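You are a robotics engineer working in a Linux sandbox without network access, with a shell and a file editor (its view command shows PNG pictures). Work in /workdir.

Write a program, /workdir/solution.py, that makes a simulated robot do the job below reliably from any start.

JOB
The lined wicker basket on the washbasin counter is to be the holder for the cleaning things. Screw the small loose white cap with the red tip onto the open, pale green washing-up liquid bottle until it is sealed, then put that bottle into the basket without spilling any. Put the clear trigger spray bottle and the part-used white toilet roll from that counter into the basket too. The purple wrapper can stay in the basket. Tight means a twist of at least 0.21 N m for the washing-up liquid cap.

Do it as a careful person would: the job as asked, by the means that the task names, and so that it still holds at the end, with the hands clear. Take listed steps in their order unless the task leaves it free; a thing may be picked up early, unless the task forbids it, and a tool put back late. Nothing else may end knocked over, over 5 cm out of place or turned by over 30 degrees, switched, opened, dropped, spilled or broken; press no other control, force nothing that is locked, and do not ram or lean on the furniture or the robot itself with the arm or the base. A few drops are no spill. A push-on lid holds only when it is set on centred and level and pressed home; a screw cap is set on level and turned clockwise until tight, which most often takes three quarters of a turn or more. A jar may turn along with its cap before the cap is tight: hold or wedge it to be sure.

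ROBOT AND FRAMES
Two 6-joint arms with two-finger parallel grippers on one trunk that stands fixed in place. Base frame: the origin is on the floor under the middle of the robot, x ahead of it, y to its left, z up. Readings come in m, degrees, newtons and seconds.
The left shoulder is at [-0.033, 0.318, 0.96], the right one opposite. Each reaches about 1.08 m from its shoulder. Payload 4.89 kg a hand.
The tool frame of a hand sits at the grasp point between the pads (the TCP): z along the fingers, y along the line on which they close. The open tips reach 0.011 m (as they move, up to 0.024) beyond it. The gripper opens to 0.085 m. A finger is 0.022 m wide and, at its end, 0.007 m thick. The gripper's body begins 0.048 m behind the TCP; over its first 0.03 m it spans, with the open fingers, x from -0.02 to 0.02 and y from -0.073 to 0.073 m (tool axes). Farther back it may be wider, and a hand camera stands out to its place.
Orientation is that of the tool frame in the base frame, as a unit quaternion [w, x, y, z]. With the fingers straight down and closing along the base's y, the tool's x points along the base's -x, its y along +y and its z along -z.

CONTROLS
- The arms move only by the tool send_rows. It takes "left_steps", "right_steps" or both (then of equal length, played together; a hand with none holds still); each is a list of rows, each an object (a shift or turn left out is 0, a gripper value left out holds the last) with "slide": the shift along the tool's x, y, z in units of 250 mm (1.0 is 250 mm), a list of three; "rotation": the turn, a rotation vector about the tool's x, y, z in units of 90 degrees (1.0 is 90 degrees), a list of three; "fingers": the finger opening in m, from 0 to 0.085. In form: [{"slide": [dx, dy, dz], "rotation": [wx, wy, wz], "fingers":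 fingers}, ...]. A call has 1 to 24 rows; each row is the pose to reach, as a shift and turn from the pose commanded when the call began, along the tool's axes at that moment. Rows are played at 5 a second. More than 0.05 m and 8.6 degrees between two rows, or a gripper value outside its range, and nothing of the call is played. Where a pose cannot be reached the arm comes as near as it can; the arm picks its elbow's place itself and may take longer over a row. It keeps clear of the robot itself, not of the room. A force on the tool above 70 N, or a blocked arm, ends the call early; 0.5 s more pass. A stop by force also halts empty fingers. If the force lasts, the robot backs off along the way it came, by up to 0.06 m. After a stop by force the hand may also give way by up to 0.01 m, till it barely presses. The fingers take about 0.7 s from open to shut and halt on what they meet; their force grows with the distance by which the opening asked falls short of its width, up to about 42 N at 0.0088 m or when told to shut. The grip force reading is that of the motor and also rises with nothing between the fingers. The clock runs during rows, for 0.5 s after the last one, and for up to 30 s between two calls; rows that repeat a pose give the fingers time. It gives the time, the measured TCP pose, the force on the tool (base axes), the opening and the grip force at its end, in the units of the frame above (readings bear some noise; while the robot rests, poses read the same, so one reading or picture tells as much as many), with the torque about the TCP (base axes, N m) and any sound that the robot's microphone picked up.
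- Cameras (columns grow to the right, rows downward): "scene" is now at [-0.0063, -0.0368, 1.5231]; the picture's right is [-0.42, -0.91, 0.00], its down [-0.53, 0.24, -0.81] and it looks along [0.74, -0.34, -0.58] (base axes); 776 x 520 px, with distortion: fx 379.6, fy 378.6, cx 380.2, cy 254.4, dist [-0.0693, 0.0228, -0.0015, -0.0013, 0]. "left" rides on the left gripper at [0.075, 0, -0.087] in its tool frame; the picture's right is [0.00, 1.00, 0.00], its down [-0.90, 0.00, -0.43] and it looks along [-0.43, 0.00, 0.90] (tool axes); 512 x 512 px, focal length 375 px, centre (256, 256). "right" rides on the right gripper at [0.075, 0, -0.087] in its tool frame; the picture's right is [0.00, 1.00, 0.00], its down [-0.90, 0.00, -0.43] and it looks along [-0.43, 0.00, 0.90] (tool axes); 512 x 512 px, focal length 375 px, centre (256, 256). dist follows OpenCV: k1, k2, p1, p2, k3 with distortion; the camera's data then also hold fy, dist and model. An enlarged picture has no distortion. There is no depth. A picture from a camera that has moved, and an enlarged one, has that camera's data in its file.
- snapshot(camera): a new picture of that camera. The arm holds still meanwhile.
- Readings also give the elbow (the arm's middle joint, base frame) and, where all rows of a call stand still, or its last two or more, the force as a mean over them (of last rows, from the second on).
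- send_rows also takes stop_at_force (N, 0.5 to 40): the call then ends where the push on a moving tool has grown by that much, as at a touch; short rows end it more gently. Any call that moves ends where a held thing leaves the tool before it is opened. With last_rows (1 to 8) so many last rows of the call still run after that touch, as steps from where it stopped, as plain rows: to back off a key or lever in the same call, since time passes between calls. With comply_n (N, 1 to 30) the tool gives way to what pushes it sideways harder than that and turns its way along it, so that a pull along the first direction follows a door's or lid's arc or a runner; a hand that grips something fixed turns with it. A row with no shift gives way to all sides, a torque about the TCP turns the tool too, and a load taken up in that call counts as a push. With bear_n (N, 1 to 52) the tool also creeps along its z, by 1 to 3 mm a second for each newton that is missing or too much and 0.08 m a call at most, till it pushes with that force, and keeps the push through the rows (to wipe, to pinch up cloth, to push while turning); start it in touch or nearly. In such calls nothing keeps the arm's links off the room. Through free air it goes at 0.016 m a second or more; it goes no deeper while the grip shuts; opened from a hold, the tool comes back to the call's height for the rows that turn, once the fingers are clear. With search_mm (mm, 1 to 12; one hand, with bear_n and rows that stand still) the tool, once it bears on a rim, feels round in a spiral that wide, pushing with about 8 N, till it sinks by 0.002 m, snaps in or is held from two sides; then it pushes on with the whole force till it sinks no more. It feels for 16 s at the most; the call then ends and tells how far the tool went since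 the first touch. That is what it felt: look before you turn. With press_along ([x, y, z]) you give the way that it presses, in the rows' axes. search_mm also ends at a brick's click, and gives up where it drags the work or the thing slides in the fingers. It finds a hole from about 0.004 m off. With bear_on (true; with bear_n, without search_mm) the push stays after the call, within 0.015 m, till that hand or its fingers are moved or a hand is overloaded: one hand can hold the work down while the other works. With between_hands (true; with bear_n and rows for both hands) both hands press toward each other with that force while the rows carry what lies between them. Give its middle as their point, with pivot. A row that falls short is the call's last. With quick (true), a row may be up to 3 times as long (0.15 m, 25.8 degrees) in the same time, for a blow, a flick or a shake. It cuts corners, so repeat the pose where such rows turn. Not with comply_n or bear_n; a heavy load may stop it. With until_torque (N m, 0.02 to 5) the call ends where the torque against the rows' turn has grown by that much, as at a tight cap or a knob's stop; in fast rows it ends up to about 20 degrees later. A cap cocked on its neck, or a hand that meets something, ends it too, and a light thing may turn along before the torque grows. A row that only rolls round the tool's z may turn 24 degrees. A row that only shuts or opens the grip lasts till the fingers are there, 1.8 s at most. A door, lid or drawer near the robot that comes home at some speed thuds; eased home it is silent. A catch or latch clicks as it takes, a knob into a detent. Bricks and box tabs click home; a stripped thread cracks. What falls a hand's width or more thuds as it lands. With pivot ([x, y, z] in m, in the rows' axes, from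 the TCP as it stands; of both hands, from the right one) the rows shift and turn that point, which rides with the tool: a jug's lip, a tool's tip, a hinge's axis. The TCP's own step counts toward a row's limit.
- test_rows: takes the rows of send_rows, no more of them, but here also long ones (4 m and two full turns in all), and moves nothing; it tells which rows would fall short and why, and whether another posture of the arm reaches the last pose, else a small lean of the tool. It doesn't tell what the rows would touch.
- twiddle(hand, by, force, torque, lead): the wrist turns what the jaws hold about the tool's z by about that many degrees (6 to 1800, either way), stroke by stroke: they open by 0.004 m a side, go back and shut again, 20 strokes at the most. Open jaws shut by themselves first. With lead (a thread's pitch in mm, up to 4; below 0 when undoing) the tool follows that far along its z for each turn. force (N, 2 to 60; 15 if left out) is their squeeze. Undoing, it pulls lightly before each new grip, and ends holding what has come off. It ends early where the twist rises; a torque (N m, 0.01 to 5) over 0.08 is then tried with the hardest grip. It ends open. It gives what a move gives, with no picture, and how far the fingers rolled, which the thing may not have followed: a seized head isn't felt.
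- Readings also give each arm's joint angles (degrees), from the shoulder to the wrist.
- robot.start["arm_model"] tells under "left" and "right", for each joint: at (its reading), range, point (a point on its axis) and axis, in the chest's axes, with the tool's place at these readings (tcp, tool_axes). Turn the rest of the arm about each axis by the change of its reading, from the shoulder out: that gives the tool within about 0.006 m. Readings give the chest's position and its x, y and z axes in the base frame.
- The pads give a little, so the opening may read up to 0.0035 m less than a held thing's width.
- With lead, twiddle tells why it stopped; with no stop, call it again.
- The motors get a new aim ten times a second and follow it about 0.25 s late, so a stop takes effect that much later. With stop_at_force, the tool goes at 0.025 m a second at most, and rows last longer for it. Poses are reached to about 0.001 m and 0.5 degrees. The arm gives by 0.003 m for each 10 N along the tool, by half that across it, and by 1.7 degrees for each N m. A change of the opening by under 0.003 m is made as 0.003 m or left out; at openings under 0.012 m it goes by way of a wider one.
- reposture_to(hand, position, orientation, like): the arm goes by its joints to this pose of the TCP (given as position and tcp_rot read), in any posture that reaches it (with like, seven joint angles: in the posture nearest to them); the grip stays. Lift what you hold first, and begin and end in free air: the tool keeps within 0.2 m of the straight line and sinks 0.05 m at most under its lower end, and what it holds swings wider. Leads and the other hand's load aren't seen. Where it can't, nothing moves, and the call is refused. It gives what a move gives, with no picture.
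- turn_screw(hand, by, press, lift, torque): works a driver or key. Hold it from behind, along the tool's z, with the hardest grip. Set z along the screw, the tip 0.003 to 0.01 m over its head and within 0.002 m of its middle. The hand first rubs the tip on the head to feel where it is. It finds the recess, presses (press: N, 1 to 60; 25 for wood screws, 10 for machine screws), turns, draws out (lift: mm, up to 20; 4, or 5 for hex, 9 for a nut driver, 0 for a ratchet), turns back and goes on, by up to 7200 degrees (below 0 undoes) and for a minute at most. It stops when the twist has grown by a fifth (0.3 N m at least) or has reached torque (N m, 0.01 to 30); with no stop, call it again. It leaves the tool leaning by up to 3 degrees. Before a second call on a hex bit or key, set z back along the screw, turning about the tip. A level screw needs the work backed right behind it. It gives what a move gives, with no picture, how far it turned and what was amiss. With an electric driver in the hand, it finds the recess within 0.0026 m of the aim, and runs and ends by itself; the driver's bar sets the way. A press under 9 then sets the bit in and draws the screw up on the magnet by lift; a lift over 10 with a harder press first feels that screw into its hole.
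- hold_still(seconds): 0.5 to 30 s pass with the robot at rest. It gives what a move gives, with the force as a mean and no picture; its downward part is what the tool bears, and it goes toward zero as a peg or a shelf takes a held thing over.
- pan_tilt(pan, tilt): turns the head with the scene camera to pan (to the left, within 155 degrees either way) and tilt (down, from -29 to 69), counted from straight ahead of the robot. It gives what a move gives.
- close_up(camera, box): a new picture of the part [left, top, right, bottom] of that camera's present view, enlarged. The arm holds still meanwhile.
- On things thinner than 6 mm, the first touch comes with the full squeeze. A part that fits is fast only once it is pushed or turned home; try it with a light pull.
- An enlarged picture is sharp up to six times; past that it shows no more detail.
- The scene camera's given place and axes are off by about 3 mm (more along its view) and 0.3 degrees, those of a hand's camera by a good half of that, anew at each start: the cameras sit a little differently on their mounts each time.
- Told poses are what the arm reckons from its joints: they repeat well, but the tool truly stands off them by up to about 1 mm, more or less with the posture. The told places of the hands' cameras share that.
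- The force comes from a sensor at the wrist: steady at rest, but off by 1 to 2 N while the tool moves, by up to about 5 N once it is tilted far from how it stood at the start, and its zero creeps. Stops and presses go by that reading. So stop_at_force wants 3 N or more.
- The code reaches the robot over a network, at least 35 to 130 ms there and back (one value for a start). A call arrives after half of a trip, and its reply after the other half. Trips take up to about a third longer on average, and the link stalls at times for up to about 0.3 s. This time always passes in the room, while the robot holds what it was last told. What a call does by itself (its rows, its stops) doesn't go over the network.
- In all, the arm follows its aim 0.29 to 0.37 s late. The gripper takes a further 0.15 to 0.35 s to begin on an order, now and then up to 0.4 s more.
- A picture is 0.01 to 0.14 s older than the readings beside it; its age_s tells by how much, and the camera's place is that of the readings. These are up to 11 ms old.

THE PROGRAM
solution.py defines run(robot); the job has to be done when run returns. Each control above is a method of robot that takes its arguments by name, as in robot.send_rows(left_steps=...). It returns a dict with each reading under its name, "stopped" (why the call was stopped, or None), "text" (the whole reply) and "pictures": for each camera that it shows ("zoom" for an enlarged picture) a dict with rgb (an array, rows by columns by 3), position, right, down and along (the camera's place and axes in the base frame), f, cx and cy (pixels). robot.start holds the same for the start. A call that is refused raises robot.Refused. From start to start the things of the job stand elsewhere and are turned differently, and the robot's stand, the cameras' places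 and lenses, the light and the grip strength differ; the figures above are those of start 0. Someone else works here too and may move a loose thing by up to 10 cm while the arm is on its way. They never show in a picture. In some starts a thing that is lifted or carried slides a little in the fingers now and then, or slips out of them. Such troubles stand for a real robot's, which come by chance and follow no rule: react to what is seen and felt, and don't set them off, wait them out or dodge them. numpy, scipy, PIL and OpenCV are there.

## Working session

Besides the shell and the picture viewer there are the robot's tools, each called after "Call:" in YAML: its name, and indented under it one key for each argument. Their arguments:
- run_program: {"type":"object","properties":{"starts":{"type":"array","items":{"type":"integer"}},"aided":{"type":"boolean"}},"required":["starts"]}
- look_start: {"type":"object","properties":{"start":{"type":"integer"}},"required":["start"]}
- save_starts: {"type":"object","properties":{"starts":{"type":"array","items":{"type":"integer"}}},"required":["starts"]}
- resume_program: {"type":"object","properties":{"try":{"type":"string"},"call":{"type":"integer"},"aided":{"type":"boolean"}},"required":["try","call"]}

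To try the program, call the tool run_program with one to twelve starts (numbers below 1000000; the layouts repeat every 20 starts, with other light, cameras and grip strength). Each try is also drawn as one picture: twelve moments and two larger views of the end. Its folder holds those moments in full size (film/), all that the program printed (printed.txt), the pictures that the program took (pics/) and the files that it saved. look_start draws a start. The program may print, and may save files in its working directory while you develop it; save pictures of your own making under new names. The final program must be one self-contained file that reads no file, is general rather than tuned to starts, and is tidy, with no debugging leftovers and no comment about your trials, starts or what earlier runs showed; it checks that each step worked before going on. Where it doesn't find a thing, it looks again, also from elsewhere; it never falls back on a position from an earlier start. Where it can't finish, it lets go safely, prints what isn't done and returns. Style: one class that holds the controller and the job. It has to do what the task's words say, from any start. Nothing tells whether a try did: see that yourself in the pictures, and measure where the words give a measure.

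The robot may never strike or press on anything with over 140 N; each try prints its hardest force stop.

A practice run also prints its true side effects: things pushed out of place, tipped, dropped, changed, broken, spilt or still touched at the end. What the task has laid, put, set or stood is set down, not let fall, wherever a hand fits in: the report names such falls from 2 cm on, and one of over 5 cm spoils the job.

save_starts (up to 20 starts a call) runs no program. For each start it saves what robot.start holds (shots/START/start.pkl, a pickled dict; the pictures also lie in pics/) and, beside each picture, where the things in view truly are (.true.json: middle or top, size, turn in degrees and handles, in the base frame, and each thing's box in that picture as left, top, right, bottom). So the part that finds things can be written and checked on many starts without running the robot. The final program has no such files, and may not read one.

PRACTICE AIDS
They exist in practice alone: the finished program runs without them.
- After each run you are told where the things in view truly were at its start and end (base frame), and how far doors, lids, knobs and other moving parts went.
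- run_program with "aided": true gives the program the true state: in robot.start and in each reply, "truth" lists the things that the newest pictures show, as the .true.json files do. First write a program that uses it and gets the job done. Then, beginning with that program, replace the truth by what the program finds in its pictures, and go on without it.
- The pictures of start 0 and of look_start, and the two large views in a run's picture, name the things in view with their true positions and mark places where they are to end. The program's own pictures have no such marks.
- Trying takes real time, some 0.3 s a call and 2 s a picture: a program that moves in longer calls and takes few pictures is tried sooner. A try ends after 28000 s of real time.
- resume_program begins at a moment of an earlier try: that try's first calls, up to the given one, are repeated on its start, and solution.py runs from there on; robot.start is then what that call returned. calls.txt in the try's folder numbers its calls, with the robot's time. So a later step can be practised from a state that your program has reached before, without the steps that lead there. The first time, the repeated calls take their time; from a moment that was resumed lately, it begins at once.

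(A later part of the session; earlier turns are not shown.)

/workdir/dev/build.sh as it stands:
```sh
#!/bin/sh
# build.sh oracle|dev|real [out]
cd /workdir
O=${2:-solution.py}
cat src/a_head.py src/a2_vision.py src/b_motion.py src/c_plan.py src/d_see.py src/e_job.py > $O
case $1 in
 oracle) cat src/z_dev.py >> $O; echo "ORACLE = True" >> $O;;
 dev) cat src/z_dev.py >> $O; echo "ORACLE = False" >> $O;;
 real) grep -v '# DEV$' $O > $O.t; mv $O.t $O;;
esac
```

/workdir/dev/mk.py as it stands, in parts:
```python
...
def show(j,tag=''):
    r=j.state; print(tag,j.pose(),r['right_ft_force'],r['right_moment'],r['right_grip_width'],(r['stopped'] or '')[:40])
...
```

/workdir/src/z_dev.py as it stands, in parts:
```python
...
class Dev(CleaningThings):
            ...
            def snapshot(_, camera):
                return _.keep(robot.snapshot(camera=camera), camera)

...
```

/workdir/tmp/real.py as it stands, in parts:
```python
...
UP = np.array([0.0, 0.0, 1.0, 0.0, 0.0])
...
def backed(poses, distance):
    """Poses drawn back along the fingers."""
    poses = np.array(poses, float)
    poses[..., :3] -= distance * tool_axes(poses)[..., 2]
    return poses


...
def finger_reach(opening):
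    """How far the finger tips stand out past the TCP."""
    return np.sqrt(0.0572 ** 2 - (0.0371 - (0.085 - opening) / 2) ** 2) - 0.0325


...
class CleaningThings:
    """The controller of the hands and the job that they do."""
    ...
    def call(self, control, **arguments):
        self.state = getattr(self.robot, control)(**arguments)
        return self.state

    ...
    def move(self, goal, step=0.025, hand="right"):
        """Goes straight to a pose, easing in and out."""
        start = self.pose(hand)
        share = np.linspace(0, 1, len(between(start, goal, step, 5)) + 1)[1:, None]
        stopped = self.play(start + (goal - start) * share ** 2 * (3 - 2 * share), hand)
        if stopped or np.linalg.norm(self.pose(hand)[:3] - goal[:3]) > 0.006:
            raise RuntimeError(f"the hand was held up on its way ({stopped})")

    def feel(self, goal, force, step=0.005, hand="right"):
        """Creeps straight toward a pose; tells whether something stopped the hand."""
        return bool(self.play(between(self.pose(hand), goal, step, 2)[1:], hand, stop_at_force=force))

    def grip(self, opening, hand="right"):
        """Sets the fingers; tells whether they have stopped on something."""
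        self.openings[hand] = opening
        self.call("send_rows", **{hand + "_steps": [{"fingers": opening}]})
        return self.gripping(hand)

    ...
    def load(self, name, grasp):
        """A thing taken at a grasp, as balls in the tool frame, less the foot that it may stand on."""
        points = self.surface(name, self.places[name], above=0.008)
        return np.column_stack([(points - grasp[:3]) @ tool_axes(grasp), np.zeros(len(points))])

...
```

```bash
cd /workdir && cat src/a2_vision.py src/z_dev.py src/d_aided.py
```

```text
def ring(radius, height, count=8):
    return [(radius * np.cos(a), radius * np.sin(a), height) for a in np.arange(count) * 2 * np.pi / count]


# Points of each shape that show a certain colour.
MARKS = {
    "cap": {"red": ring(.004, .035), "pale": ring(.004, .012, 4)},
    "bottle": {"green": [(x, 0, z) for x in (-.02, 0, .02) for z in (.115, .135, .155)] + [(0, 0, .172), (0, 0, .185)]},
    "capped bottle": {"red": ring(.004, CAP_HOME + .035), "pale": ring(.004, CAP_HOME + .012, 4)},
    "spray": {"red": [(-.048, y, z) for y in (-.006, .006) for z in (.243, .252)]
              + [(-.044, 0, .26), (-.036, 0, .263), (-.032, 0, .229), (-.036, 0, .22), (-.041, 0, .211)],
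              "pale": [(x, 0, .248) for x in (-.025, -.01, .005, .02, .033)] + ring(.008, .205, 4)},
    "roll": {"dark": ring(.012, .097), "pale": ring(.028, .097, 12)},
    "basket": {"dark": [(x, y, z) for x in (-.09, 0, .09) for y in (-.065, 0, .065) for z in (.02, .08)],
               "pale": outline((12, [(.197, 0, .112, .089)]), 24)[0]},
}
# The range of yaws that look different, the step in which they are tried, how far off the colours may lead,
# and how many places of fitting colour are looked into.
SEARCH = {"cap": (1, 1, .006, 3), "bottle": (180, 15, .012, 2), "capped bottle": (180, 15, .006, 3),
          "spray": (360, 12, .009, 2), "roll": (1, 1, .009, 3), "basket": (180, 6, .018, 1)}
LEAST_MATCH = {"cap": .1, "bottle": .1, "capped bottle": .17, "spray": .1, "roll": .35, "basket": .15}
CLEAR_UP_TO = {"bottle": .178, "spray": .195}       # below this height one sees through them

SPOTS = np.array([(x, y, COUNTER) for x in np.arange(0.58, 0.89, 0.006) for y in np.arange(-0.57, -0.09, 0.006)])

# Poses from which the hand looks at the counter; the second lot is for when something stays hidden.
VIEWPOINTS = [
    [(.533, -.24, 1.328, 0, 22.5), (.684, -.4, 1.282, 0, 6.5), (.605, -.292, 1.179, -22, 38.5),
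     (.554, -.41, 1.137, 0, 42.5), (.592, -.508, 1.157, 27, 42.5), (.68, -.5, 1.21, 55, 30)],
    [(.643, -.495, 1.238, 15, 16.5), (.66, -.34, 1.2, 0, 0), (.606, -.25, 1.243, -30, 19.5)],
]


@functools.lru_cache(None)
def mesh_edges(shape):
    """Short edges all over a shape: their middles, their spans and the normals of the two faces at each."""
    edges = []
    for part in SHAPES[shape]:
        rings = outline(part, 144 if shape == "basket" else 40)
        rings = np.concatenate([np.linspace(low, high, int(abs(high - low).max() / 0.008) + 1, endpoint=False)
                                for low, high in zip(rings, rings[1:])] + [rings[-1:]])
        up, around = np.diff(rings, axis=0), np.roll(rings, -1, 1) - rings
        faces = np.cross(around[1:] + around[:-1], up + np.roll(up, -1, 1))
        faces /= np.linalg.norm(faces, axis=2, keepdims=True)
        ends = np.broadcast_to((0, 0, 1.0), faces[:1].shape)
        edges.append(np.stack([rings[:-1] + up / 2, up, faces, np.roll(faces, 1, 1)], 2))
        edges.append(np.stack([rings + around / 2, around, np.concatenate([-ends, faces]),
                               np.concatenate([faces, ends])], 2))
    edges = np.concatenate([group.reshape(-1, 4, 3) for group in edges])
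    return edges[np.linalg.norm(edges[:, 1], axis=1) > 1e-5].swapaxes(0, 1)


def depths(view, points):
    return (points - view["position"]) @ view["along"]


def project(view, points):
    local = (points - view["position"]) @ np.column_stack([view["right"], view["down"], view["along"]])
    return (local[..., :2] / local[..., 2:].clip(0.01) * view["f"] + (view["cx"], view["cy"])).astype(np.float32)


def sample(view, layer, points):
    """The values of a layer of a view at points that are indexed by two numbers."""
    return cv2.remap(view[layer], project(view, points) - 0.5, None, cv2.INTER_LINEAR)


def ramp(value, low, high):
    return ((value - low) / (high - low)).clip(0, 1)


def make_view(picture):
    """A picture with layers for its colours and its edges.  White is the colour of the tiles and the basin."""
    colour = cv2.GaussianBlur(picture["rgb"] + np.float32(4), None, 1)
    colour /= np.median(colour[colour[..., 2] > 0.7 * np.percentile(colour[..., 2], 98)], 0)
    red, green, blue = np.log(colour).transpose(2, 0, 1)
    across, down = (cv2.Sobel(np.sqrt(colour), cv2.CV_32F, dx, 1 - dx, scale=1 / 8) for dx in (1, 0))
    return dict(
        picture,
        red=ramp(red - green, 0.5, 0.75) * ramp(red - blue, 0.7, 0.9) * ramp(red, -1.5, -1.1),
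        green=ramp(cv2.GaussianBlur(green - 0.65 * red - 0.35 * blue, None, 2), 0.02, 0.07) * ramp(green, -1.4, -0.9),
        dark=ramp(green, -0.6, -1.1),
        pale=ramp(green, -0.8, -0.4) * ramp(np.abs(red - blue), 0.33, 0.2),
        edges=np.dstack([(a * b).mean(2) for a, b in ((across, across), (across, down), (down, down))]),
        screen=np.full(green.shape, 5, np.float32))


def screened(view, balls, red=False):
    """A view in which balls (x, y, z, radius) hide what lies behind them; red ones also claim the red there."""
    screen, depth = view["screen"].copy(), depths(view, balls[:, :3])
    centres, radii = project(view, balls[:, :3]).astype(int), view["f"] * balls[:, 3] / depth.clip(0.01)
    for i in np.argsort(-depth)[:np.sum(depth > 0.04)]:
        cv2.circle(screen, centres[i].tolist(), int(radii[i]), depth[i], -1)
    return dict(view, screen=np.minimum(screen, view["screen"]),
                red=view["red"] * (screen == view["screen"]) if red else view["red"])


def shown(view, points):
    return sample(view, "screen", points) > depths(view, points).clip(0.01)


def colour_match(views, shape, yaw, spots):
    """How well the colours fit a shape that stands at each of the spots, from 0 to 1."""
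    match = 1
    for layer, points in MARKS[shape].items():
        points = spots[:, None] + np.array(points) @ spin(yaw).T
        seen = np.array([shown(view, points) for view in views])
        values = np.array([sample(view, layer, points) for view in views])
        match = match * (seen * values).mean((0, 2)) / seen.mean((0, 2)).clip(0.35)
    return match ** (1 / len(MARKS[shape]))


def contour(view, shape, place):
    """Where a shape shows edges in a view: points from its foot, their normals in the picture, their lengths."""
    middle, span, one, other = mesh_edges(shape) @ spin(place[3]).T
    sight = view["position"] - place[:3] - middle
    front = (one * sight).sum(1) > 0, (other * sight).sum(1) > 0
    shows = (front[0] != front[1]) | (front[0] & ((one * other).sum(1) < 0.5))
    middle, span = middle[shows], span[shows]
    run = project(view, place[:3] + middle + span / 2) - project(view, place[:3] + middle - span / 2)
    length = np.linalg.norm(run, axis=1) + 1e-6
    return middle, run[:, ::-1] * (1, -1) / length[:, None], length / view["f"]


def edge_match(views, shape, yaw, spots):
    """How well the edges fit a shape that stands at each of the spots, which lie close together."""
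    total, seen, whole = 0, 0, 0
    for view in views:
        points, normals, lengths = contour(view, shape, np.r_[spots.mean(0), yaw])
        weights = lengths * shown(view, spots.mean(0) + points[None])[0]
        xx, xy, yy = sample(view, "edges", spots[:, None] + points).transpose(2, 0, 1)
        across = (xx * normals[:, 0] ** 2 + 2 * xy * normals.prod(1) + yy * normals[:, 1] ** 2).clip(0)
        across, along = np.sqrt(across), np.sqrt((xx + yy - across).clip(0))
        total = total + ((across - 1.5 * along).clip(0) / (across + 0.012)) @ weights
        seen, whole = seen + weights.sum(), whole + lengths.sum()
    return total / max(seen, 0.25 * whole)


def patch(centre, reach, count):
    """A level square grid of points."""
    steps = np.linspace(-reach, reach, count)
    return centre[:3] + np.array([(dx, dy, 0) for dx in steps for dy in steps])


def best_fit(views, shape, guesses, reach, count=13):
    """The best match near any of the guessed places: (match, place)."""
    fits = []
    for guess in guesses:
        spots = patch(guess, reach, count)
        match = edge_match(views, shape, guess[3], spots) * (0.3 + colour_match(views, shape, guess[3], spots))
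        fits.append((match.max(), np.r_[spots[match.argmax()], guess[3]]))
    return max(fits, key=lambda fit: fit[0])


def find(views, shape, spots):
    """The place of a shape that stands somewhere about the spots: (match, place)."""
    turn, step, reach, peaks = SEARCH[shape]
    guesses = []
    for yaw in range(0, turn, step):
        match = colour_match(views, shape, yaw, spots)
        for _ in range(peaks):
            guesses.append(np.r_[spots[match.argmax()], yaw])
            match[np.linalg.norm(spots - guesses[-1][:3], axis=1) < 0.03] = -1
    place = best_fit(views, shape, guesses, reach)[1]
    for turns, reach in (((-1, -0.5, 0, 0.5, 1), reach / 3), ((-0.25, 0, 0.25), 0.0012)):
        match, place = best_fit(views, shape, [place + (0, 0, 0, step * t) for t in turns], reach, 9)
    return match, place




import pickle, time
np.set_printoptions(precision=4, suppress=True, linewidth=200)
WATCH = 0
KEYS = dict(bottle='liquid bottle', spray='glass cleaner', roll='part-used', basket='wicker')


class Dev(CleaningThings):
    def __init__(self, robot):
        super().__init__(robot)
        self.log, self.true, self.tag = [], {}, None
        self.aided = bool(robot.start.get('truth'))
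        outer, self.raw = self, robot

        class Proxy:
            def __getattr__(_, k):
                return getattr(robot, k)

            def close_up(_, camera, box):
                return _.keep(robot.close_up(camera=camera, box=box), 'zoom')

            def snapshot(_, camera):
                return _.keep(robot.snapshot(camera=camera), camera)

            def keep(_, r, camera):
                outer.learn(r.get('truth') or [])
                outer.log.append(dict(tag=outer.tag, pic=r['pictures'][camera], truth=r.get('truth'), true=dict(outer.true),
                                      tool=outer.tool(), pose=outer.pose(), opening=outer.opening(), places={k: v.copy() for k, v in outer.places.items()},
                                      held=outer.held, capped=outer.capped, time=outer.state['time']))
                return r
        self.robot = Proxy()

    def call(self, control, **a):
        r = super().call(control, **a)
        for line in r['text'].split('\n'):
            if 'leant' in line or 'sound' in line or 'heard' in line or 'thud' in line or 'crack' in line or 'short' in line: print('NOTE', line, r['time'], self.pose().round(3))
        print('     .', control, r['time'], self.pose().round(4), r['right_ft_force'], r['right_moment'], r['right_grip_width'], r['right_grasp_force'], (r['stopped'] or '')[:70])
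        if WATCH and self.held and self.capped and self.aided and 'left_steps' in a or WATCH and self.sealed and self.held:
            T = self.raw.snapshot(camera='scene')['truth']
            print('     basket', [t['centre'] for t in T if 'wicker' in t['name']], self.pose('left').round(3))
        if WATCH and (r['time'] > WATCH): raise SystemExit
        return r

    def learn(self, T):
        for k, v in KEYS.items():
            for t in T:
                if v in t['name'] and 'foot_top_z' in t:
                    new = np.array([*t['centre'][:2], t['foot_top_z'][0], wrap(t['yaw'], 180) if k == 'basket' else t['yaw']], float)
                    if t['tilt'] > 8: print('  TILT', k, t['tilt'], t['centre'], self.state['time'])
                    self.true[k] = new
                    break

    def note(self, name, match, place):
        t = self.true.get(name)
        e = '' if t is None else ' err %.1f %.1f y%.0f' % (*(1000 * (place - t)[:2]), wrap(place[3] - t[3], SEARCH[self.shape(name)][0]))
        print('   %s %s m%.2f %s%s' % (self.tag, name, match, place[:2].round(3), e))

    def sag(self):
        self.tag = 'sag:' + self.held[0]
        seen = super().sag()
        T = [t for t in self.log[-1]['truth'] or [] if KEYS.get(self.held[0], 'liquid cap') in t['name'] and 'foot_top_z' in t]
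        true = self.hanging()[2] - T[0]['foot_top_z'][0] if T else None
        self.log[-1].update(sag=true, hanging=self.hanging())
        print('   sag', self.held[0], round(seen, 4), true and round(true, 4))
        return true if ORACLE and true is not None else 0 if ORACLE else seen

    def survey(self):
        self.tag = 'survey%d' % len(self.log)
        try:
            super().survey()
        except RuntimeError as e:
            if not (self.aided and ORACLE): raise
            print('VISION', e)
        if self.aided and ORACLE:
            for k, t in self.true.items():
                if k not in self.places or np.linalg.norm((self.places[k] - t)[:2]) > .008 or abs(wrap(self.places[k][3] - t[3], SEARCH[self.shape(k)][0])) > 25:
                    print('OVERRIDE', k)
                    self.places[k] = t.copy()

    def confirm(self, name):
        self.tag = 'confirm:' + name
        before = self.places[name].copy()
        try:
            shift = super().confirm(name)
        except RuntimeError as e:
            if not (self.aided and ORACLE) or np.linalg.norm((self.true.get(name, before) - before)[:2]) > .01: raise
            print('VISION', e)
            return np.zeros(5)
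        if self.aided and ORACLE and name in self.true and np.linalg.norm((self.true[name] - self.places[name])[:2]) > .005:
            print('OVERRIDE', name, self.true[name] - before)
            self.places[name] = before
            if np.linalg.norm((self.true[name] - before)[:2]) > .01: raise RuntimeError('moved')
            return np.zeros(5)
        return shift


def run(robot):
    import builtins, io
    out, real = open('full.txt', 'w'), builtins.print
    def both(*a, **k):
        real(*a, **k, file=out)
        if str(a[0]).strip().startswith(('NOTE', 'Trouble:', 'OVERRIDE', 'VISION', 'Done', 'Not done', 'taps')): real(*a, **k)
    globals()['print'] = both
    job = Dev(robot)
    try:
        job.run()
    except SystemExit:
        pass
    finally:
        out.close()
        pickle.dump(job.log, open('log.pkl', 'wb'))
    # ------------------------------------------------------------------ seeing (aided)
    def survey(self):
        if self.places:
            self.travel(np.array([0.55, -0.36, 1.28, 0, 17]))
        else:
            self.move(np.array([0.55, -0.36, 1.28, 0, 17]))
        T = self.robot.snapshot(camera="right")["truth"] + self.robot.snapshot(camera="scene")["truth"]
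        keys = dict(bottle='liquid bottle', spray='glass cleaner', roll='part-used', basket='wicker')
        for k, v in keys.items():
            for t in T:
                if v in t['name']:
                    self.places[k] = np.array([*t['centre'][:2], t['foot_top_z'][0], t['yaw']], float)
                    if t['tilt'] > 1: print('  TILT', k, t['tilt'])
                    break
        self.places['basket'][3] = wrap(self.places['basket'][3], 180)
        if not self.capped:
            self.places['cap'] = np.array([.62, -.48, COUNTER, 0])
        print('survey', {k: v.round(3).tolist() for k, v in self.places.items()})

    def confirm(self, name):
        pass
```

```bash
cd /workdir && ls runs | tail -30; ls runs/040_start7281; sed -n 55,85p runs/040_start7281/calls.txt | cut -c1-220; cat runs/040_start7281/printed.txt; cat runs/040_start7259/printed.txt
```

```text
037_start4463
037_start4484
037_start4505
037_start4526
037_start4547
037_start4568
037_start4589
037_start4610
037_start4631
038_start4631
039_start338
039_start369
039_start4400
039_start4463
039_start4526
039_start4577
039_start4610
039_start4631
040_start7112
040_start7133
040_start7154
040_start7175
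040_start7196
040_start7217
040_start7238
040_start7259
040_start7281
040_start7306
040_start7329
040_start7351
calls.txt
film
film.png
pics
printed.txt
solution.py
55 126.3 s send_rows
56 126.3 s snapshot
57 128.9 s send_rows
58 128.9 s snapshot
59 130.8 s send_rows
60 130.9 s snapshot
61 133.0 s send_rows
62 133.1 s snapshot
63 135.6 s send_rows
64 135.7 s snapshot
65 146.3 s send_rows
66 149.4 s send_rows
67 149.4 s snapshot
68 150.6 s send_rows
69 151.3 s send_rows
70 152.3 s send_rows
71 153.9 s send_rows
72 158.9 s send_rows
73 159.0 s snapshot
74 161.8 s send_rows
75 161.8 s snapshot
76 164.3 s send_rows
77 164.4 s snapshot
78 166.3 s send_rows
79 166.4 s snapshot
80 168.5 s send_rows
81 168.6 s snapshot
82 170.9 s send_rows
83 171.0 s snapshot
84 181.8 s send_rows
85 184.4 s send_rows
Trouble: the fingers met something on their way onto the cap
Trouble: the hand was held up on its way (stopped in row 5 (right hand): the held thing left the tool; the commanded pose is now the measured one)
Trouble: the roll cannot be seen
Trouble: the roll cannot be seen
Trouble: the roll cannot be seen
Trouble: the roll cannot be seen
Trouble: the roll cannot be seen
Trouble: the roll cannot be seen
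Trouble: the roll cannot be seen
Not done: the roll is not in the basket
Trouble: the hand was held up on its way (stopped in row 10 (right hand): the held thing left the tool; the commanded pose is now the measured one)
Trouble: the bottle cannot be seen
Trouble: the bottle cannot be seen
Trouble: the bottle cannot be seen
Trouble: the bottle cannot be seen
Trouble: the bottle cannot be seen
Trouble: the bottle cannot be seen
Trouble: the bottle cannot be seen
Trouble: the bottle cannot be seen
Not done: the cap is not screwed tight; the bottle is not in the basket; the spray is not in the basket; the roll is not in the basket
```

```bash
cd /workdir && cat > solution.py <<'EOF'
def run(robot):
    print(robot.start["text"][:900])
    r = robot.snapshot(camera="right")
    for t in r.get("truth") or []:
        print(t["name"], t.get("centre"), t.get("tilt"))
    r = robot.snapshot(camera="scene")
    for t in r.get("truth") or []:
        print(t["name"], t.get("centre"), t.get("tilt"))
EOF
```

```text
(no output)
```

Call:
resume_program:
  try: "040_start7281"
  call: 69
  aided: true

```text
start 7281: the program ran to its end; ended at 151 s after 2 calls; force stops 1, the hardest at 70 N; side effects: roll used is still touched; picture: runs/041_start7281/film.png
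truly, at the start (base frame, m): washing-up liquid bottle middle [0.87, -0.422, 0.944], turned -88.0 degrees; lined wicker basket middle [0.707, -0.226, 0.948], turned -180.0 degrees; glass cleaner spray middle [0.775, -0.445, 0.978], turned -105.0 degrees; part-used toilet roll middle [0.665, -0.4, 0.896], turned 137.0 degrees; dark teal towel middle [0.494, 0.343, 1.288], its own corners [[0.61, 0.317, 0.894], [0.386, 0.372, 0.886], [0.362, 0.341, 1.283], [0.593, 0.292, 1.274]], 7% lying open; heater cord middle [0.304, -0.848, 1.34]
truly, at the end (base frame, m): washing-up liquid bottle middle [0.826, -0.452, 0.944], turned -88.0 degrees; lined wicker basket middle [0.707, -0.226, 0.948], turned -180.0 degrees; glass cleaner spray middle [0.749, -0.392, 0.978], turned -102.0 degrees; part-used toilet roll middle [0.691, -0.446, 0.896], turned 142.0 degrees; washing-up liquid cap middle [0.62, -0.48, 0.867], turned -180.0 degrees; red spray trigger middle [0.757, -0.353, 1.068], turned to -0.0 degrees (shut 0.0, open 22.0); purple toilet roll pack middle [0.707, -0.228, 0.928]; dark teal towel middle [0.494, 0.343, 1.288], its own corners [[0.61, 0.317, 0.894], [0.386, 0.372, 0.886], [0.362, 0.341, 1.283], [0.593, 0.292, 1.274]], 7% lying open; hot tap knob middle [0.826, -0.733, 1.096], turned to 0.0 degrees (shut 0.0, open 90.0)
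truly, parts that move: red spray trigger turns from 0 (shut) to 22 (open) degrees: -0 at the start, -0 to -0 on the way, -0 at the end; blue tap lever turns from 0 (shut) to 90 (open) degrees: 0 at the start, 0 to 0 on the way, 0 at the end; hot tap knob turns from 0 (shut) to 90 (open) degrees: 0 at the start, 0 to 0 on the way, 0 at the end
time: 151.3
left_position: [0.3001, 0.0697, 1.1503]
left_tcp_rot: [0.0, 0.0, 1.0, 0.0]
left_ft_force: [-0.5, 0.2, 0.6]
left_moment: [-0.04, -0.07, -0.01]
left_grip_width: 0.0852
left_grasp_force: 0.0
left_joint angles: [37.2, -12.0, 0.0, 99.6, 87.6, 90.0, 37.1]
left_elbow: [-0.0149, 0.468, 1.376]
right_position: [0.6203, -0.4784, 0.9215]
right_tcp_rot: [-0.006, 0.767, -0.642, 0.0]
right_ft_force: [0.3, -0.4, 2.0]
right_moment: [0.02, 0.03, -0.01]
right_grip_width: 0.0449
right_grasp_force: 0.1
right_joint angles: [-20.0, 15.4, 0.0, 106.4, 122.0, 89.4, -120.0]
right_elbow: [0.169, -0.4518, 1.37]
right joints allow a turn about the tool's z of: [290.0, -50.0]
chest position: [-0.0003, 0.0001, 0.9599]
chest axes: [[1.0, 0.0001, 0.0003], [-0.0001, 1.0, -0.0001], [-0.0003, 0.0001, 1.0]]
head pan, tilt: [-20.1, 27.0]
stops so far: 1, the hardest at 70 N
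stopped in row 1 (right hand): the force
washing-up liquid bottle [0.826, -0.452, 0.944] 0
lined wicker basket [0.707, -0.226, 0.948] 0
glass cleaner spray [0.749, -0.392, 0.978] 0
part-used toilet roll [0.691, -0.446, 0.896] 0
washing-up liquid cap [0.62, -0.48, 0.867] 0
red spray trigger [0.757, -0.353, 1.068] None
purple toilet roll pack [0.707, -0.228, 0.928] None
dark teal towel [0.494, 0.343, 1.288] None
hot tap knob [0.826, -0.733, 1.096] None
hand soap bottle [0.808, -0.835, 0.963] 0
washing-up liquid bottle [0.826, -0.452, 0.944] 0
lined wicker basket [0.707, -0.226, 0.948] 0
glass cleaner spray [0.749, -0.392, 0.978] 0
part-used toilet roll [0.691, -0.446, 0.896] 0
washing-up liquid cap [0.62, -0.48, 0.867] 0
red spray trigger [0.757, -0.353, 1.068] None
purple toilet roll pack [0.707, -0.228, 0.928] None
dark teal towel [0.494, 0.343, 1.288] None
hot tap knob [0.826, -0.733, 1.096] None
```

Call:
resume_program:
  try: "040_start7281"
  call: 66
  aided: true

```text
start 7281: the program ran to its end; ended at 150 s after 2 calls; force stops 0; side effects: roll used is still touched; picture: runs/042_start7281/film.png
truly, at the start (base frame, m): washing-up liquid bottle middle [0.87, -0.422, 0.944], turned -88.0 degrees; lined wicker basket middle [0.707, -0.226, 0.948], turned -180.0 degrees; glass cleaner spray middle [0.775, -0.445, 0.978], turned -105.0 degrees; part-used toilet roll middle [0.665, -0.4, 0.896], turned 137.0 degrees; dark teal towel middle [0.494, 0.343, 1.288], its own corners [[0.61, 0.317, 0.894], [0.386, 0.372, 0.886], [0.362, 0.341, 1.283], [0.593, 0.292, 1.274]], 7% lying open; heater cord middle [0.304, -0.848, 1.34]
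truly, at the end (base frame, m): washing-up liquid bottle middle [0.826, -0.452, 0.944], turned -88.0 degrees; lined wicker basket middle [0.707, -0.226, 0.948], turned -180.0 degrees; glass cleaner spray middle [0.747, -0.392, 0.978], turned -105.0 degrees; part-used toilet roll middle [0.685, -0.447, 0.897], turned 142.0 degrees; washing-up liquid cap middle [0.62, -0.48, 0.867], turned -180.0 degrees; red spray trigger middle [0.757, -0.354, 1.068], turned to -0.0 degrees (shut 0.0, open 22.0); purple toilet roll pack middle [0.707, -0.228, 0.928]; dark teal towel middle [0.494, 0.343, 1.288], its own corners [[0.61, 0.317, 0.894], [0.386, 0.372, 0.886], [0.362, 0.341, 1.283], [0.593, 0.292, 1.274]], 7% lying open; hot tap knob middle [0.826, -0.733, 1.096], turned to 0.0 degrees (shut 0.0, open 90.0)
truly, parts that move: red spray trigger turns from 0 (shut) to 22 (open) degrees: -0 at the start, -0 to -0 on the way, -0 at the end; blue tap lever turns from 0 (shut) to 90 (open) degrees: 0 at the start, 0 to 0 on the way, 0 at the end; hot tap knob turns from 0 (shut) to 90 (open) degrees: 0 at the start, 0 to 0 on the way, 0 at the end
time: 149.4
left_position: [0.3002, 0.0697, 1.1503]
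left_tcp_rot: [0.0, 0.0, 1.0, 0.0]
left_ft_force: [-0.5, 0.3, 0.5]
left_moment: [-0.04, -0.07, 0.0]
left_grip_width: 0.0852
left_grasp_force: 0.0
left_joint angles: [37.1, -12.0, 0.0, 99.6, 87.6, 90.0, 37.1]
left_elbow: [-0.0149, 0.468, 1.376]
right_position: [0.621, -0.4781, 0.9264]
right_tcp_rot: [-0.005, 0.767, -0.642, 0.003]
right_ft_force: [0.5, 0.2, 2.1]
right_moment: [-0.04, 0.07, 0.01]
right_grip_width: 0.0449
right_grasp_force: 0.1
right_joint angles: [-19.9, 15.1, 0.0, 106.2, 121.7, 89.6, -119.9]
right_elbow: [0.166, -0.4508, 1.37]
right joints allow a turn about the tool's z of: [290.0, -50.0]
chest position: [-0.0003, 0.0001, 0.9599]
chest axes: [[1.0, 0.0, 0.0002], [0.0, 1.0, -0.0001], [-0.0002, 0.0001, 1.0]]
head pan, tilt: [-20.1, 27.0]
washing-up liquid bottle [0.826, -0.452, 0.944] 0
lined wicker basket [0.707, -0.226, 0.948] 0
glass cleaner spray [0.747, -0.392, 0.978] 0
part-used toilet roll [0.685, -0.447, 0.896] 0
washing-up liquid cap [0.62, -0.48, 0.867] 0
red spray trigger [0.757, -0.354, 1.068] None
purple toilet roll pack [0.707, -0.228, 0.928] None
dark teal towel [0.494, 0.343, 1.288] None
hot tap knob [0.826, -0.733, 1.096] None
hand soap bottle [0.808, -0.835, 0.963] 0
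washing-up liquid bottle [0.826, -0.452, 0.944] 0
lined wicker basket [0.707, -0.226, 0.948] 0
glass cleaner spray [0.747, -0.392, 0.978] 0
part-used toilet roll [0.685, -0.447, 0.896] 0
washing-up liquid cap [0.62, -0.48, 0.867] 0
red spray trigger [0.757, -0.354, 1.068] None
purple toilet roll pack [0.707, -0.228, 0.928] None
dark teal towel [0.494, 0.343, 1.288] None
hot tap knob [0.826, -0.733, 1.096] None
```

```bash
cd /workdir && python - <<'EOF'
import pickle
s=pickle.load(open('shots/0/start.pkl','rb'))
for j in s['arm_model']['right']['joints'] if 'joints' in s['arm_model']['right'] else s['arm_model']['right']:
    print(j)
EOF
grep -n "snapshot" runs/040_start7259/calls.txt | sed -n 1,40p | tr '\n' ';'; echo; wc -l runs/040_start7259/calls.txt runs/040_start7281/calls.txt; grep -h "lifted\|took" runs/039_start338/full.txt; cat dev/mk.py
```

```text
at
range
point
axis
slides
tcp
tool_axes
3:3 5.6 s snapshot;5:5 8.6 s snapshot;7:7 11.3 s snapshot;9:9 13.5 s snapshot;11:11 15.8 s snapshot;13:13 18.4 s snapshot;16:16 34.3 s snapshot;28:28 56.2 s snapshot;30:30 59.1 s snapshot;32:32 61.9 s snapshot;34:34 64.1 s snapshot;36:36 66.4 s snapshot;38:38 69.0 s snapshot;41:41 82.6 s snapshot;45:45 88.6 s snapshot;47:47 90.4 s snapshot;49:49 93.9 s snapshot;51:51 97.7 s snapshot;91:91 175.1 s snapshot;93:93 178.1 s snapshot;95:95 181.1 s snapshot;97:97 183.2 s snapshot;99:99 185.6 s snapshot;101:101 188.1 s snapshot;104:104 204.2 s snapshot;108:108 209.9 s snapshot;110:110 211.7 s snapshot;118:118 227.8 s snapshot;120:120 230.7 s snapshot;122:122 233.5 s snapshot;124:124 235.6 s snapshot;126:126 238.0 s snapshot;128:128 240.6 s snapshot;130:130 254.7 s snapshot;132:132 257.1 s snapshot;134:134 259.8 s snapshot;136:136 278.9 s snapshot;138:138 281.8 s snapshot;140:140 284.6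 s snapshot;142:142 286.8 s snapshot;
  260 runs/040_start7259/calls.txt
  372 runs/040_start7281/calls.txt
  632 total
  took cap 40.3 0.0249 34.8 [0.1, -0.3, 0.8]
  took bottle 189.1 0.0249 34.9 [-1.6, -0.3, 0.9]
  lifted 0.224 0.0249 34.9 [-1.3, -0.1, -2.3]
  took spray 294.0 0.0261 34.7 [-0.7, 0.7, 1.6]
  lifted 0.225 0.0261 35.1 [-0.4, 0.6, -2.0]
  took roll 359.1 0.0129 34.8 [-0.7, 0.4, 0.3]
  lifted 0.224 0.0123 34.9 [-0.5, 0.3, -0.6]
import sys
s=open('/workdir/tmp/real.py').read()
open('/workdir/solution.py','w').write(s[:s.rindex('def run(robot)')]+'''
np.set_printoptions(precision=4,suppress=True,linewidth=200)
def show(j,tag=''):
    r=j.state; print(tag,j.pose(),r['right_ft_force'],r['right_moment'],r['right_grip_width'],(r['stopped'] or '')[:40])
def tr(robot,k='liquid',cam='right'):
    print([(t['name'][-6:],t['centre'],t.get('tilt')) for t in robot.snapshot(camera=cam)['truth'] if k in t['name']])
'''+sys.stdin.read())
```

View /workdir/runs/040_start7259/film.png

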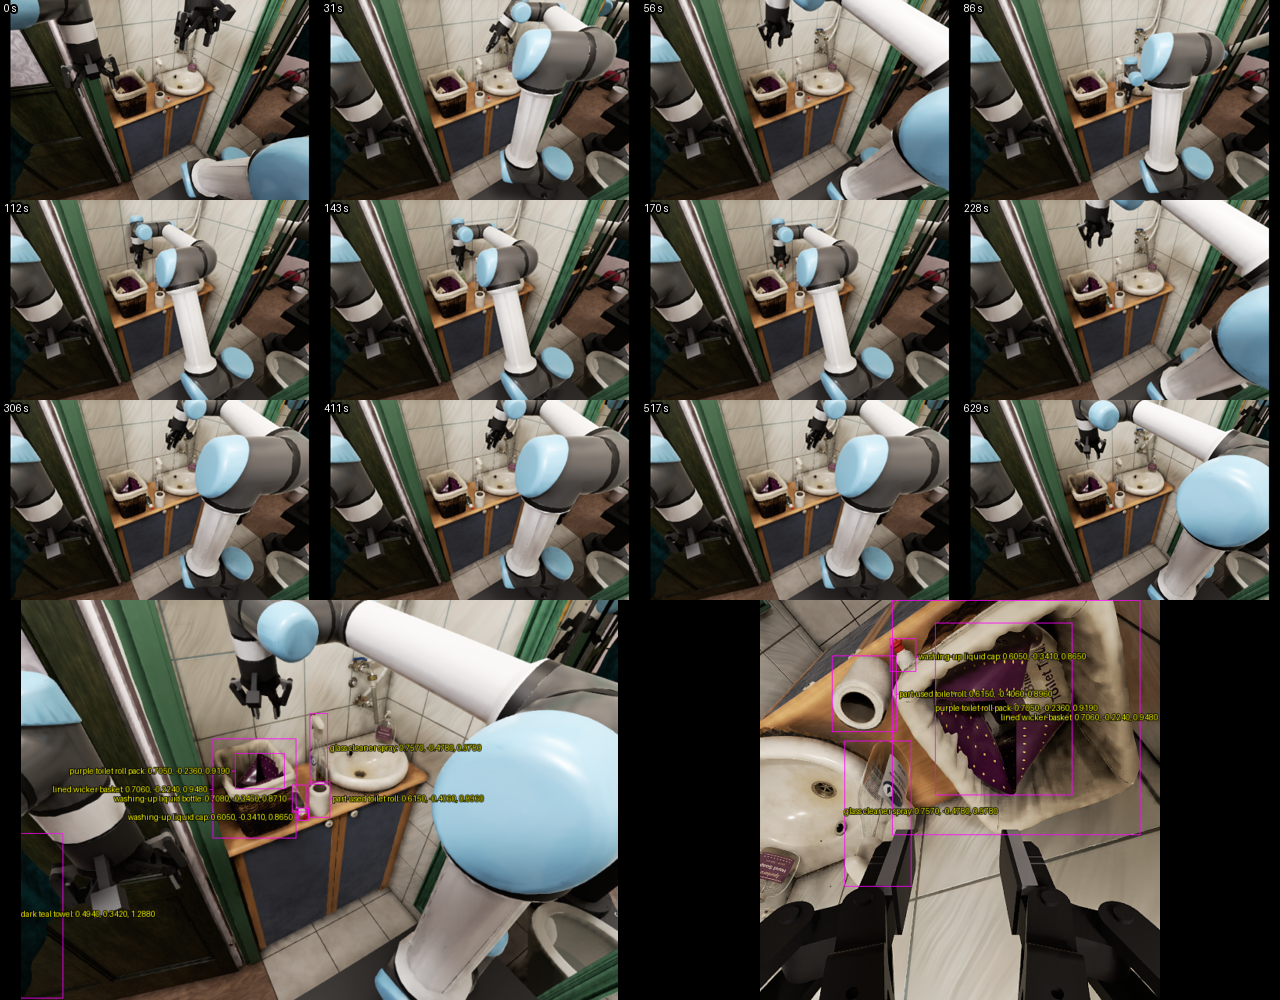

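```bash
cd /workdir && ls runs | wc -l; for d in runs/*; do n=$(wc -l < $d/calls.txt); if [ $n -gt 120 ]; then echo $d; fi; done | wc -l; grep -l "left the tool\|slipped" runs/*/printed.txt runs/*/full.txt 2>/dev/null | xargs -n1 dirname | sort -u | while read d; do echo "== $d: $(grep -h -m2 'left the tool\|slipped' $d/printed.txt | cut -c1-150 | tr '\n' '|') END: $(grep -h 'Done\|Not done' $d/printed.txt | tail -1 | cut -c1-100)"; done; python - <<'EOF'
import pickle
s=pickle.load(open('/workdir/shots/0/start.pkl','rb'))
print(s['arm_model']['right']['range'], s['arm_model']['right']['at'])
EOF
```

```text
134
99
== runs/020_start204: Trouble: the hand was held up on its way (stopped in row 6 (right hand): the held thing left the tool; the commanded pose is now the measured one)|Trouble: the bottle has slipped out of the fingers| END: 
== runs/026_start334: Trouble: the hand was held up on its way (stopped in row 2 (right hand): the held thing left the tool; the commanded pose is now the measured one)| END: Not done: the cap is not screwed tight; the bottle is not in the basket; the spray is not in the bas
== runs/027_start334: Trouble: the hand was held up on its way (stopped in row 2 (right hand): the held thing left the tool; the commanded pose is now the measured one)| END: 
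== runs/032_start324: Trouble: the hand was held up on its way (stopped in row 9 (right hand): the held thing left the tool; the commanded pose is now the measured one)| END: Not done: the cap is not screwed tight; the bottle is not in the basket; the spray is not in the bas
== runs/032_start338: Trouble: the hand was held up on its way (stopped in row 5 (right hand): the held thing left the tool; the commanded pose is now the measured one)|Trouble: the hand was held up on its way (stopped in row 4 (right hand): the held thing left the tool; the commanded pose is now the measured one)| END: Not done: the roll is not in the basket
== runs/035_start343: Trouble: the hand was held up on its way (stopped in row 6 (right hand): the held thing left the tool; the commanded pose is now the measured one)| END: Done.
== runs/036_start369: Trouble: the hand was held up on its way (stopped in row 3 (right hand): the held thing left the tool; the commanded pose is now the measured one)| END: Done.
== runs/037_start4463: Trouble: the hand was held up on its way (stopped in row 5 (right hand): the held thing left the tool; the commanded pose is now the measured one)| END: Done.
== runs/037_start4589: Trouble: the hand was held up on its way (stopped in row 3 (right hand): the held thing left the tool; the commanded pose is now the measured one)| END: Done.
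== runs/037_start4631: Trouble: the hand was held up on its way (stopped in row 8 (right hand): the held thing left the tool; the commanded pose is now the measured one)| END: Not done: the roll is not in the basket
== runs/039_start4526: Trouble: the hand was held up on its way (stopped in row 6 (right hand): the held thing left the tool; the commanded pose is now the measured one)| END: Done.
== runs/040_start7259: Trouble: the hand was held up on its way (stopped in row 10 (right hand): the held thing left the tool; the commanded pose is now the measured one)| END: Not done: the cap is not screwed tight; the bottle is not in the basket; the spray is not in the bas
== runs/040_start7281: Trouble: the hand was held up on its way (stopped in row 5 (right hand): the held thing left the tool; the commanded pose is now the measured one)| END: Not done: the roll is not in the basket
[[-170.0, 170.0], [-95.0, 112.0], [0.0, 0.0], [2.0, 164.0], [-66.0, 273.0], [-170.0, 170.0], [-175.0, 175.0]] [-19.39, -20.01, 0.0, 84.87, 64.88, 90.0, -19.36]bash: runs/002_start17/calls.txt: No such file or directory
bash: [: -gt: unary operator expected
```

```bash
cd /workdir && for d in 020_start204 026_start334 032_start324 032_start338 035_start343 036_start369 037_start4463 037_start4589 037_start4631 039_start4526; do echo "=== $d"; grep -n -B6 -A1 "left the tool" runs/$d/full.txt | grep -v "^--" | cut -c1-170 | grep "took\|lifted\|left the\|Trouble at\|goal\|TILT" | head -6; grep -h "took" runs/$d/full.txt | cut -c1-30 | tr '\n' ';'; echo; grep -h TILT runs/$d/full.txt | tail -1; done
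```

```text
=== 020_start204

=== 026_start334
8-  took bottle 36.8 0.0176 11.5 [0.3, 0.0, -0.3]
9:Trouble: the hand was held up on its way (stopped in row 2 (right hand): the held thing left the tool; the commanded pose is now the measured one)
10-Trouble at 38.1 [  0.857  -0.322   1.059 -29.658  20.14 ]
  took bottle 36.8 0.0176 11.5;
=== 032_start324
77-  took bottle 142.3 0.0244 35.8 [0.1, 0.2, -0.7]
79-  lifted 0.0244 35.9 [-0.6, 0.7, -3.8]
81:Trouble: the hand was held up on its way (stopped in row 9 (right hand): the held thing left the tool; the commanded pose is now the measured one)
82-Trouble at 146.1 [  0.748  -0.351   1.121 -43.196  30.452]
  took cap 36.7 0.0248 35.7 [-;  took bottle 142.3 0.0244 35.;
  TILT bottle 27 [0.735, -0.32, 0.942] 452.3
=== 032_start338
150-  took spray 267.3 0.0261 34.9 [-1.1, 1.1, 2.4]
152-  lifted 0.0261 34.5 [-0.6, 0.6, -1.9]
153-  goal 0.0166 [ 0.7455 -0.2593  1.1173 -0.048  30.09  ]
155:Trouble: the hand was held up on its way (stopped in row 5 (right hand): the held thing left the tool; the commanded pose is now the measured one)
156-Trouble at 270.9 [ 0.75  -0.446  1.181 17.952 30.09 ]
233-  took roll 425.1 0.0687 0.8 [0.2, 0.1, 0.0]
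  took cap 39.1 0.0249 34.4 [-;  took bottle 170.0 0.0249 34.;  took spray 267.3 0.0261 34.9;  took spray 307.1 0.0261 34.5;  took roll 364.4 0.0597 0.1 [;  took roll 425.1 0.0687 0.8 [;  took roll 512.3 0.0624 4.5 [;  took roll 557.2 0.0627 12.9 ;  took roll 602.4 0.0612 13.6 ;  took roll 647.1 0.0633 12.7 ;  took roll 731.9 0.0639 8.5 [;
=== 035_start343
89-  took bottle 147.8 0.0248 31.6 [0.2, 0.7, -0.6]
92:Trouble: the hand was held up on its way (stopped in row 6 (right hand): the held thing left the tool; the commanded pose is now the measured one)
93-Trouble at 150.9 [  0.809  -0.367   1.152 -60.212  30.032]
  took cap 34.9 0.0248 31.6 [0;  took bottle 147.8 0.0248 31.;  took bottle 190.2 0.0248 31.;  took spray 286.1 0.0261 31.1;  took roll 343.9 0.0132 32.2 ;
=== 036_start369
47-  took bottle 94.0 0.0155 24.5 [0.2, 0.3, 0.4]
50:Trouble: the hand was held up on its way (stopped in row 3 (right hand): the held thing left the tool; the commanded pose is now the measured one)
51-Trouble at 97.0 [  0.859  -0.412   1.067 -29.835  20.213]
  took spray 41.9 0.0261 33.4 ;  took bottle 94.0 0.0155 24.5;  took bottle 145.6 0.0132 33.;  took cap 199.3 0.0248 33.9 [;  took bottle 359.4 0.0248 33.;  took spray 474.4 0.0261 33.5;  took roll 541.4 0.0129 34.0 ;
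=== 037_start4463
157-  took spray 268.1 0.026 36.4 [3.2, -0.7, 0.3]
159:     . send_rows 271.2 [ 0.7496 -0.4721  1.1935 -8.998  39.8805] [2.9, -0.9, -0.5] [0.06, 0.25, 0.09] 0.0 27.6 stopped in row 5 (right hand): the held thing left the 
160:Trouble: the hand was held up on its way (stopped in row 5 (right hand): the held thing left the tool; the commanded pose is now the measured one)
161-Trouble at 271.2 [ 0.75  -0.472  1.194 -8.998 39.88 ]
  took cap 36.9 0.0248 35.7 [-;  took bottle 166.6 0.0248 35.;  took spray 268.1 0.026 36.4 ;  took spray 313.4 0.026 35.7 ;  took roll 376.4 0.0136 21.0 ;
=== 037_start4589
47-  took bottle 89.7 0.0155 26.3 [-1.9, -0.9, 0.3]
49:Trouble: the hand was held up on its way (stopped in row 3 (right hand): the held thing left the tool; the commanded pose is now the measured one)
50-Trouble at 91.3 [  0.861  -0.425   1.066 -30.     20.006]
  took spray 39.3 0.0259 35.8 ;  took bottle 89.7 0.0155 26.3;  took bottle 138.5 0.0151 24.;  took cap 189.5 0.0248 35.7 [;  took bottle 320.8 0.0248 35.;  took spray 432.6 0.0259 36.2;  took roll 499.4 0.0133 22.2 ;
=== 037_start4631
219-Trouble at 367.9 [ 0.766 -0.237  1.332  1.276 30.127]
222:Trouble: the hand was held up on its way (stopped in row 8 (right hand): the held thing left the tool; the commanded pose is now the measured one)
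223-Trouble at 370.0 [ 0.661 -0.293  1.344  1.336 29.909]
  took bottle 36.5 0.0195 27.0;  took cap 85.1 0.0248 26.8 [0;  took bottle 239.2 0.0245 27.;  took spray 339.8 0.026 27.4 ;
=== 039_start4526
47-  took bottle 94.7 0.0181 28.1 [-0.9, 0.5, 1.2]
50:Trouble: the hand was held up on its way (stopped in row 6 (right hand): the held thing left the tool; the commanded pose is now the measured one)
51-Trouble at 97.6 [  0.853  -0.411   1.065 -30.092  20.536]
  took spray 46.2 0.026 28.7 [;  took bottle 94.7 0.0181 28.1;  took bottle 141.8 0.0176 26.;  took cap 190.8 0.0248 28.5 [;  took bottle 333.6 0.0248 28.;  took bottle 380.9 0.0244 28.;  took spray 480.3 0.026 29.1 ;  took spray 550.2 0.026 28.1 ;  took roll 612.9 0.0132 28.9 ;grep: runs/020_start204/full.txt: No such file or directory
grep: runs/020_start204/full.txt: No such file or directory
grep: runs/020_start204/full.txt: No such file or directory
```

```bash
cd /workdir && dev/build.sh real tmp/real.py && sed -n 108,120p runs/040_start7259/calls.txt && python dev/mk.py <<'EOF'
def run(robot):
    j=CleaningThings(robot)
    show(j)
    for cam in ('right','scene'):
        for t in robot.snapshot(camera=cam)['truth']:
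            if 'liquid' in t['name'] or 'basket' in t['name'] or 'part-used' in t['name']: print(t)
EOF
```

```text
108 209.9 s snapshot
109 211.5 s send_rows
110 211.7 s snapshot
111 214.3 s send_rows
112 216.1 s send_rows
113 218.6 s send_rows
114 220.2 s send_rows
115 221.8 s send_rows
116 225.3 s send_rows
117 227.7 s send_rows
118 227.8 s snapshot
119 230.6 s send_rows
120 230.7 s snapshot
```

Call:
resume_program:
  try: "040_start7259"
  call: 121
  aided: true

```text
start 7259: the program ran to its end; ended at 234 s after 2 calls; force stops 0; side effects: none; picture: runs/043_start7259/film.png
truly, at the start (base frame, m): washing-up liquid bottle middle [0.863, -0.377, 0.944], turned 55.0 degrees; lined wicker basket middle [0.707, -0.226, 0.948], turned 180.0 degrees; glass cleaner spray middle [0.757, -0.478, 0.978], turned 172.0 degrees; part-used toilet roll middle [0.615, -0.406, 0.896], turned 39.0 degrees; dark teal towel middle [0.494, 0.342, 1.288], its own corners [[0.611, 0.316, 0.894], [0.387, 0.371, 0.885], [0.362, 0.341, 1.284], [0.593, 0.292, 1.274]], 7% lying open
truly, at the end (base frame, m): washing-up liquid bottle middle [0.708, -0.345, 0.871], turned 89.0 degrees; lined wicker basket middle [0.706, -0.224, 0.948], turned 180.0 degrees; glass cleaner spray middle [0.757, -0.478, 0.978], turned 172.0 degrees; part-used toilet roll middle [0.615, -0.406, 0.896], turned 39.0 degrees; purple toilet roll pack middle [0.705, -0.236, 0.919]; red spray trigger middle [0.796, -0.483, 1.068], turned to -0.0 degrees (shut 0.0, open 22.0); washing-up liquid cap middle [0.605, -0.341, 0.865], turned -95.0 degrees; dark teal towel middle [0.494, 0.342, 1.288], its own corners [[0.611, 0.316, 0.894], [0.387, 0.371, 0.885], [0.362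, 0.341, 1.284], [0.593, 0.292, 1.274]], 7% lying open
truly, parts that move: hand soap pump slides from 0 (shut) to 12 (open) mm: -0 at the start, -0 to -0 on the way, -0 at the end; red spray trigger turns from 0 (shut) to 22 (open) degrees: -0 at the start, -0 to -0 on the way, -0 at the end
 [  0.6042  -0.291    1.1798 -22.0496  38.5045] [2.3, 0.2, -0.8] [0.03, 0.25, -0.06] 0.038 
{'name': 'washing-up liquid bottle', 'centre': [0.708, -0.345, 0.871], 'size': [0.07, 0.045, 0.192], 'yaw': 89.0, 'tilt': 93, 'foot_top_z': [0.833, 0.908]}
{'name': 'lined wicker basket', 'centre': [0.706, -0.224, 0.948], 'size': [0.236, 0.192, 0.2], 'yaw': 180.0, 'tilt': 0, 'foot_top_z': [0.848, 1.048]}
{'name': 'part-used toilet roll', 'centre': [0.615, -0.406, 0.896], 'size': [0.068, 0.068, 0.097], 'yaw': 39.0, 'tilt': 0, 'foot_top_z': [0.848, 0.945]}
{'name': 'washing-up liquid cap', 'centre': [0.605, -0.341, 0.865], 'size': [0.025, 0.025, 0.039], 'yaw': -95.0, 'tilt': 93, 'foot_top_z': [0.846, 0.883]}
{'name': 'washing-up liquid bottle', 'centre': [0.708, -0.345, 0.871], 'size': [0.07, 0.045, 0.192], 'yaw': 89.0, 'tilt': 93, 'foot_top_z': [0.833, 0.908]}
{'name': 'lined wicker basket', 'centre': [0.706, -0.224, 0.948], 'size': [0.236, 0.192, 0.2], 'yaw': 180.0, 'tilt': 0, 'foot_top_z': [0.848, 1.048]}
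{'name': 'part-used toilet roll', 'centre': [0.615, -0.406, 0.896], 'size': [0.068, 0.068, 0.097], 'yaw': 39.0, 'tilt': 0, 'foot_top_z': [0.848, 0.945]}
{'name': 'washing-up liquid cap', 'centre': [0.605, -0.341, 0.865], 'size': [0.025, 0.025, 0.039], 'yaw': -95.0, 'tilt': 93, 'foot_top_z': [0.846, 0.883]}
```

```bash
cd /workdir && python dev/mk.py <<'EOF'
def run(robot):
    j=CleaningThings(robot)
    def tb():
        for cam in ('right','scene'):
            T=[t for t in robot.snapshot(camera=cam)['truth'] if 'liquid bottle' in t['name']]
            if T: print('   ',T[0]['centre'],T[0]['tilt'],T[0]['yaw']); break
    j.grip(.036)
    g=backed(np.array([.6155,-.3415,.8665,-2,70.]),finger_reach(.025)-.007)
    j.move(np.array([.5,-.341,1.1,-2,70.]))
    j.move(backed(g,.08)); show(j)
    print(j.feel(g,5)); show(j,'at'); tb()
    j.grip(0); show(j,'grip'); tb()
    for dz in (.01,.03,.06,.1,.15):
        j.move(g+dz*UP,.008); show(j,'up'); tb()
    j.call('hold_still',seconds=5); tb()
EOF
```

```text
(no output)
```

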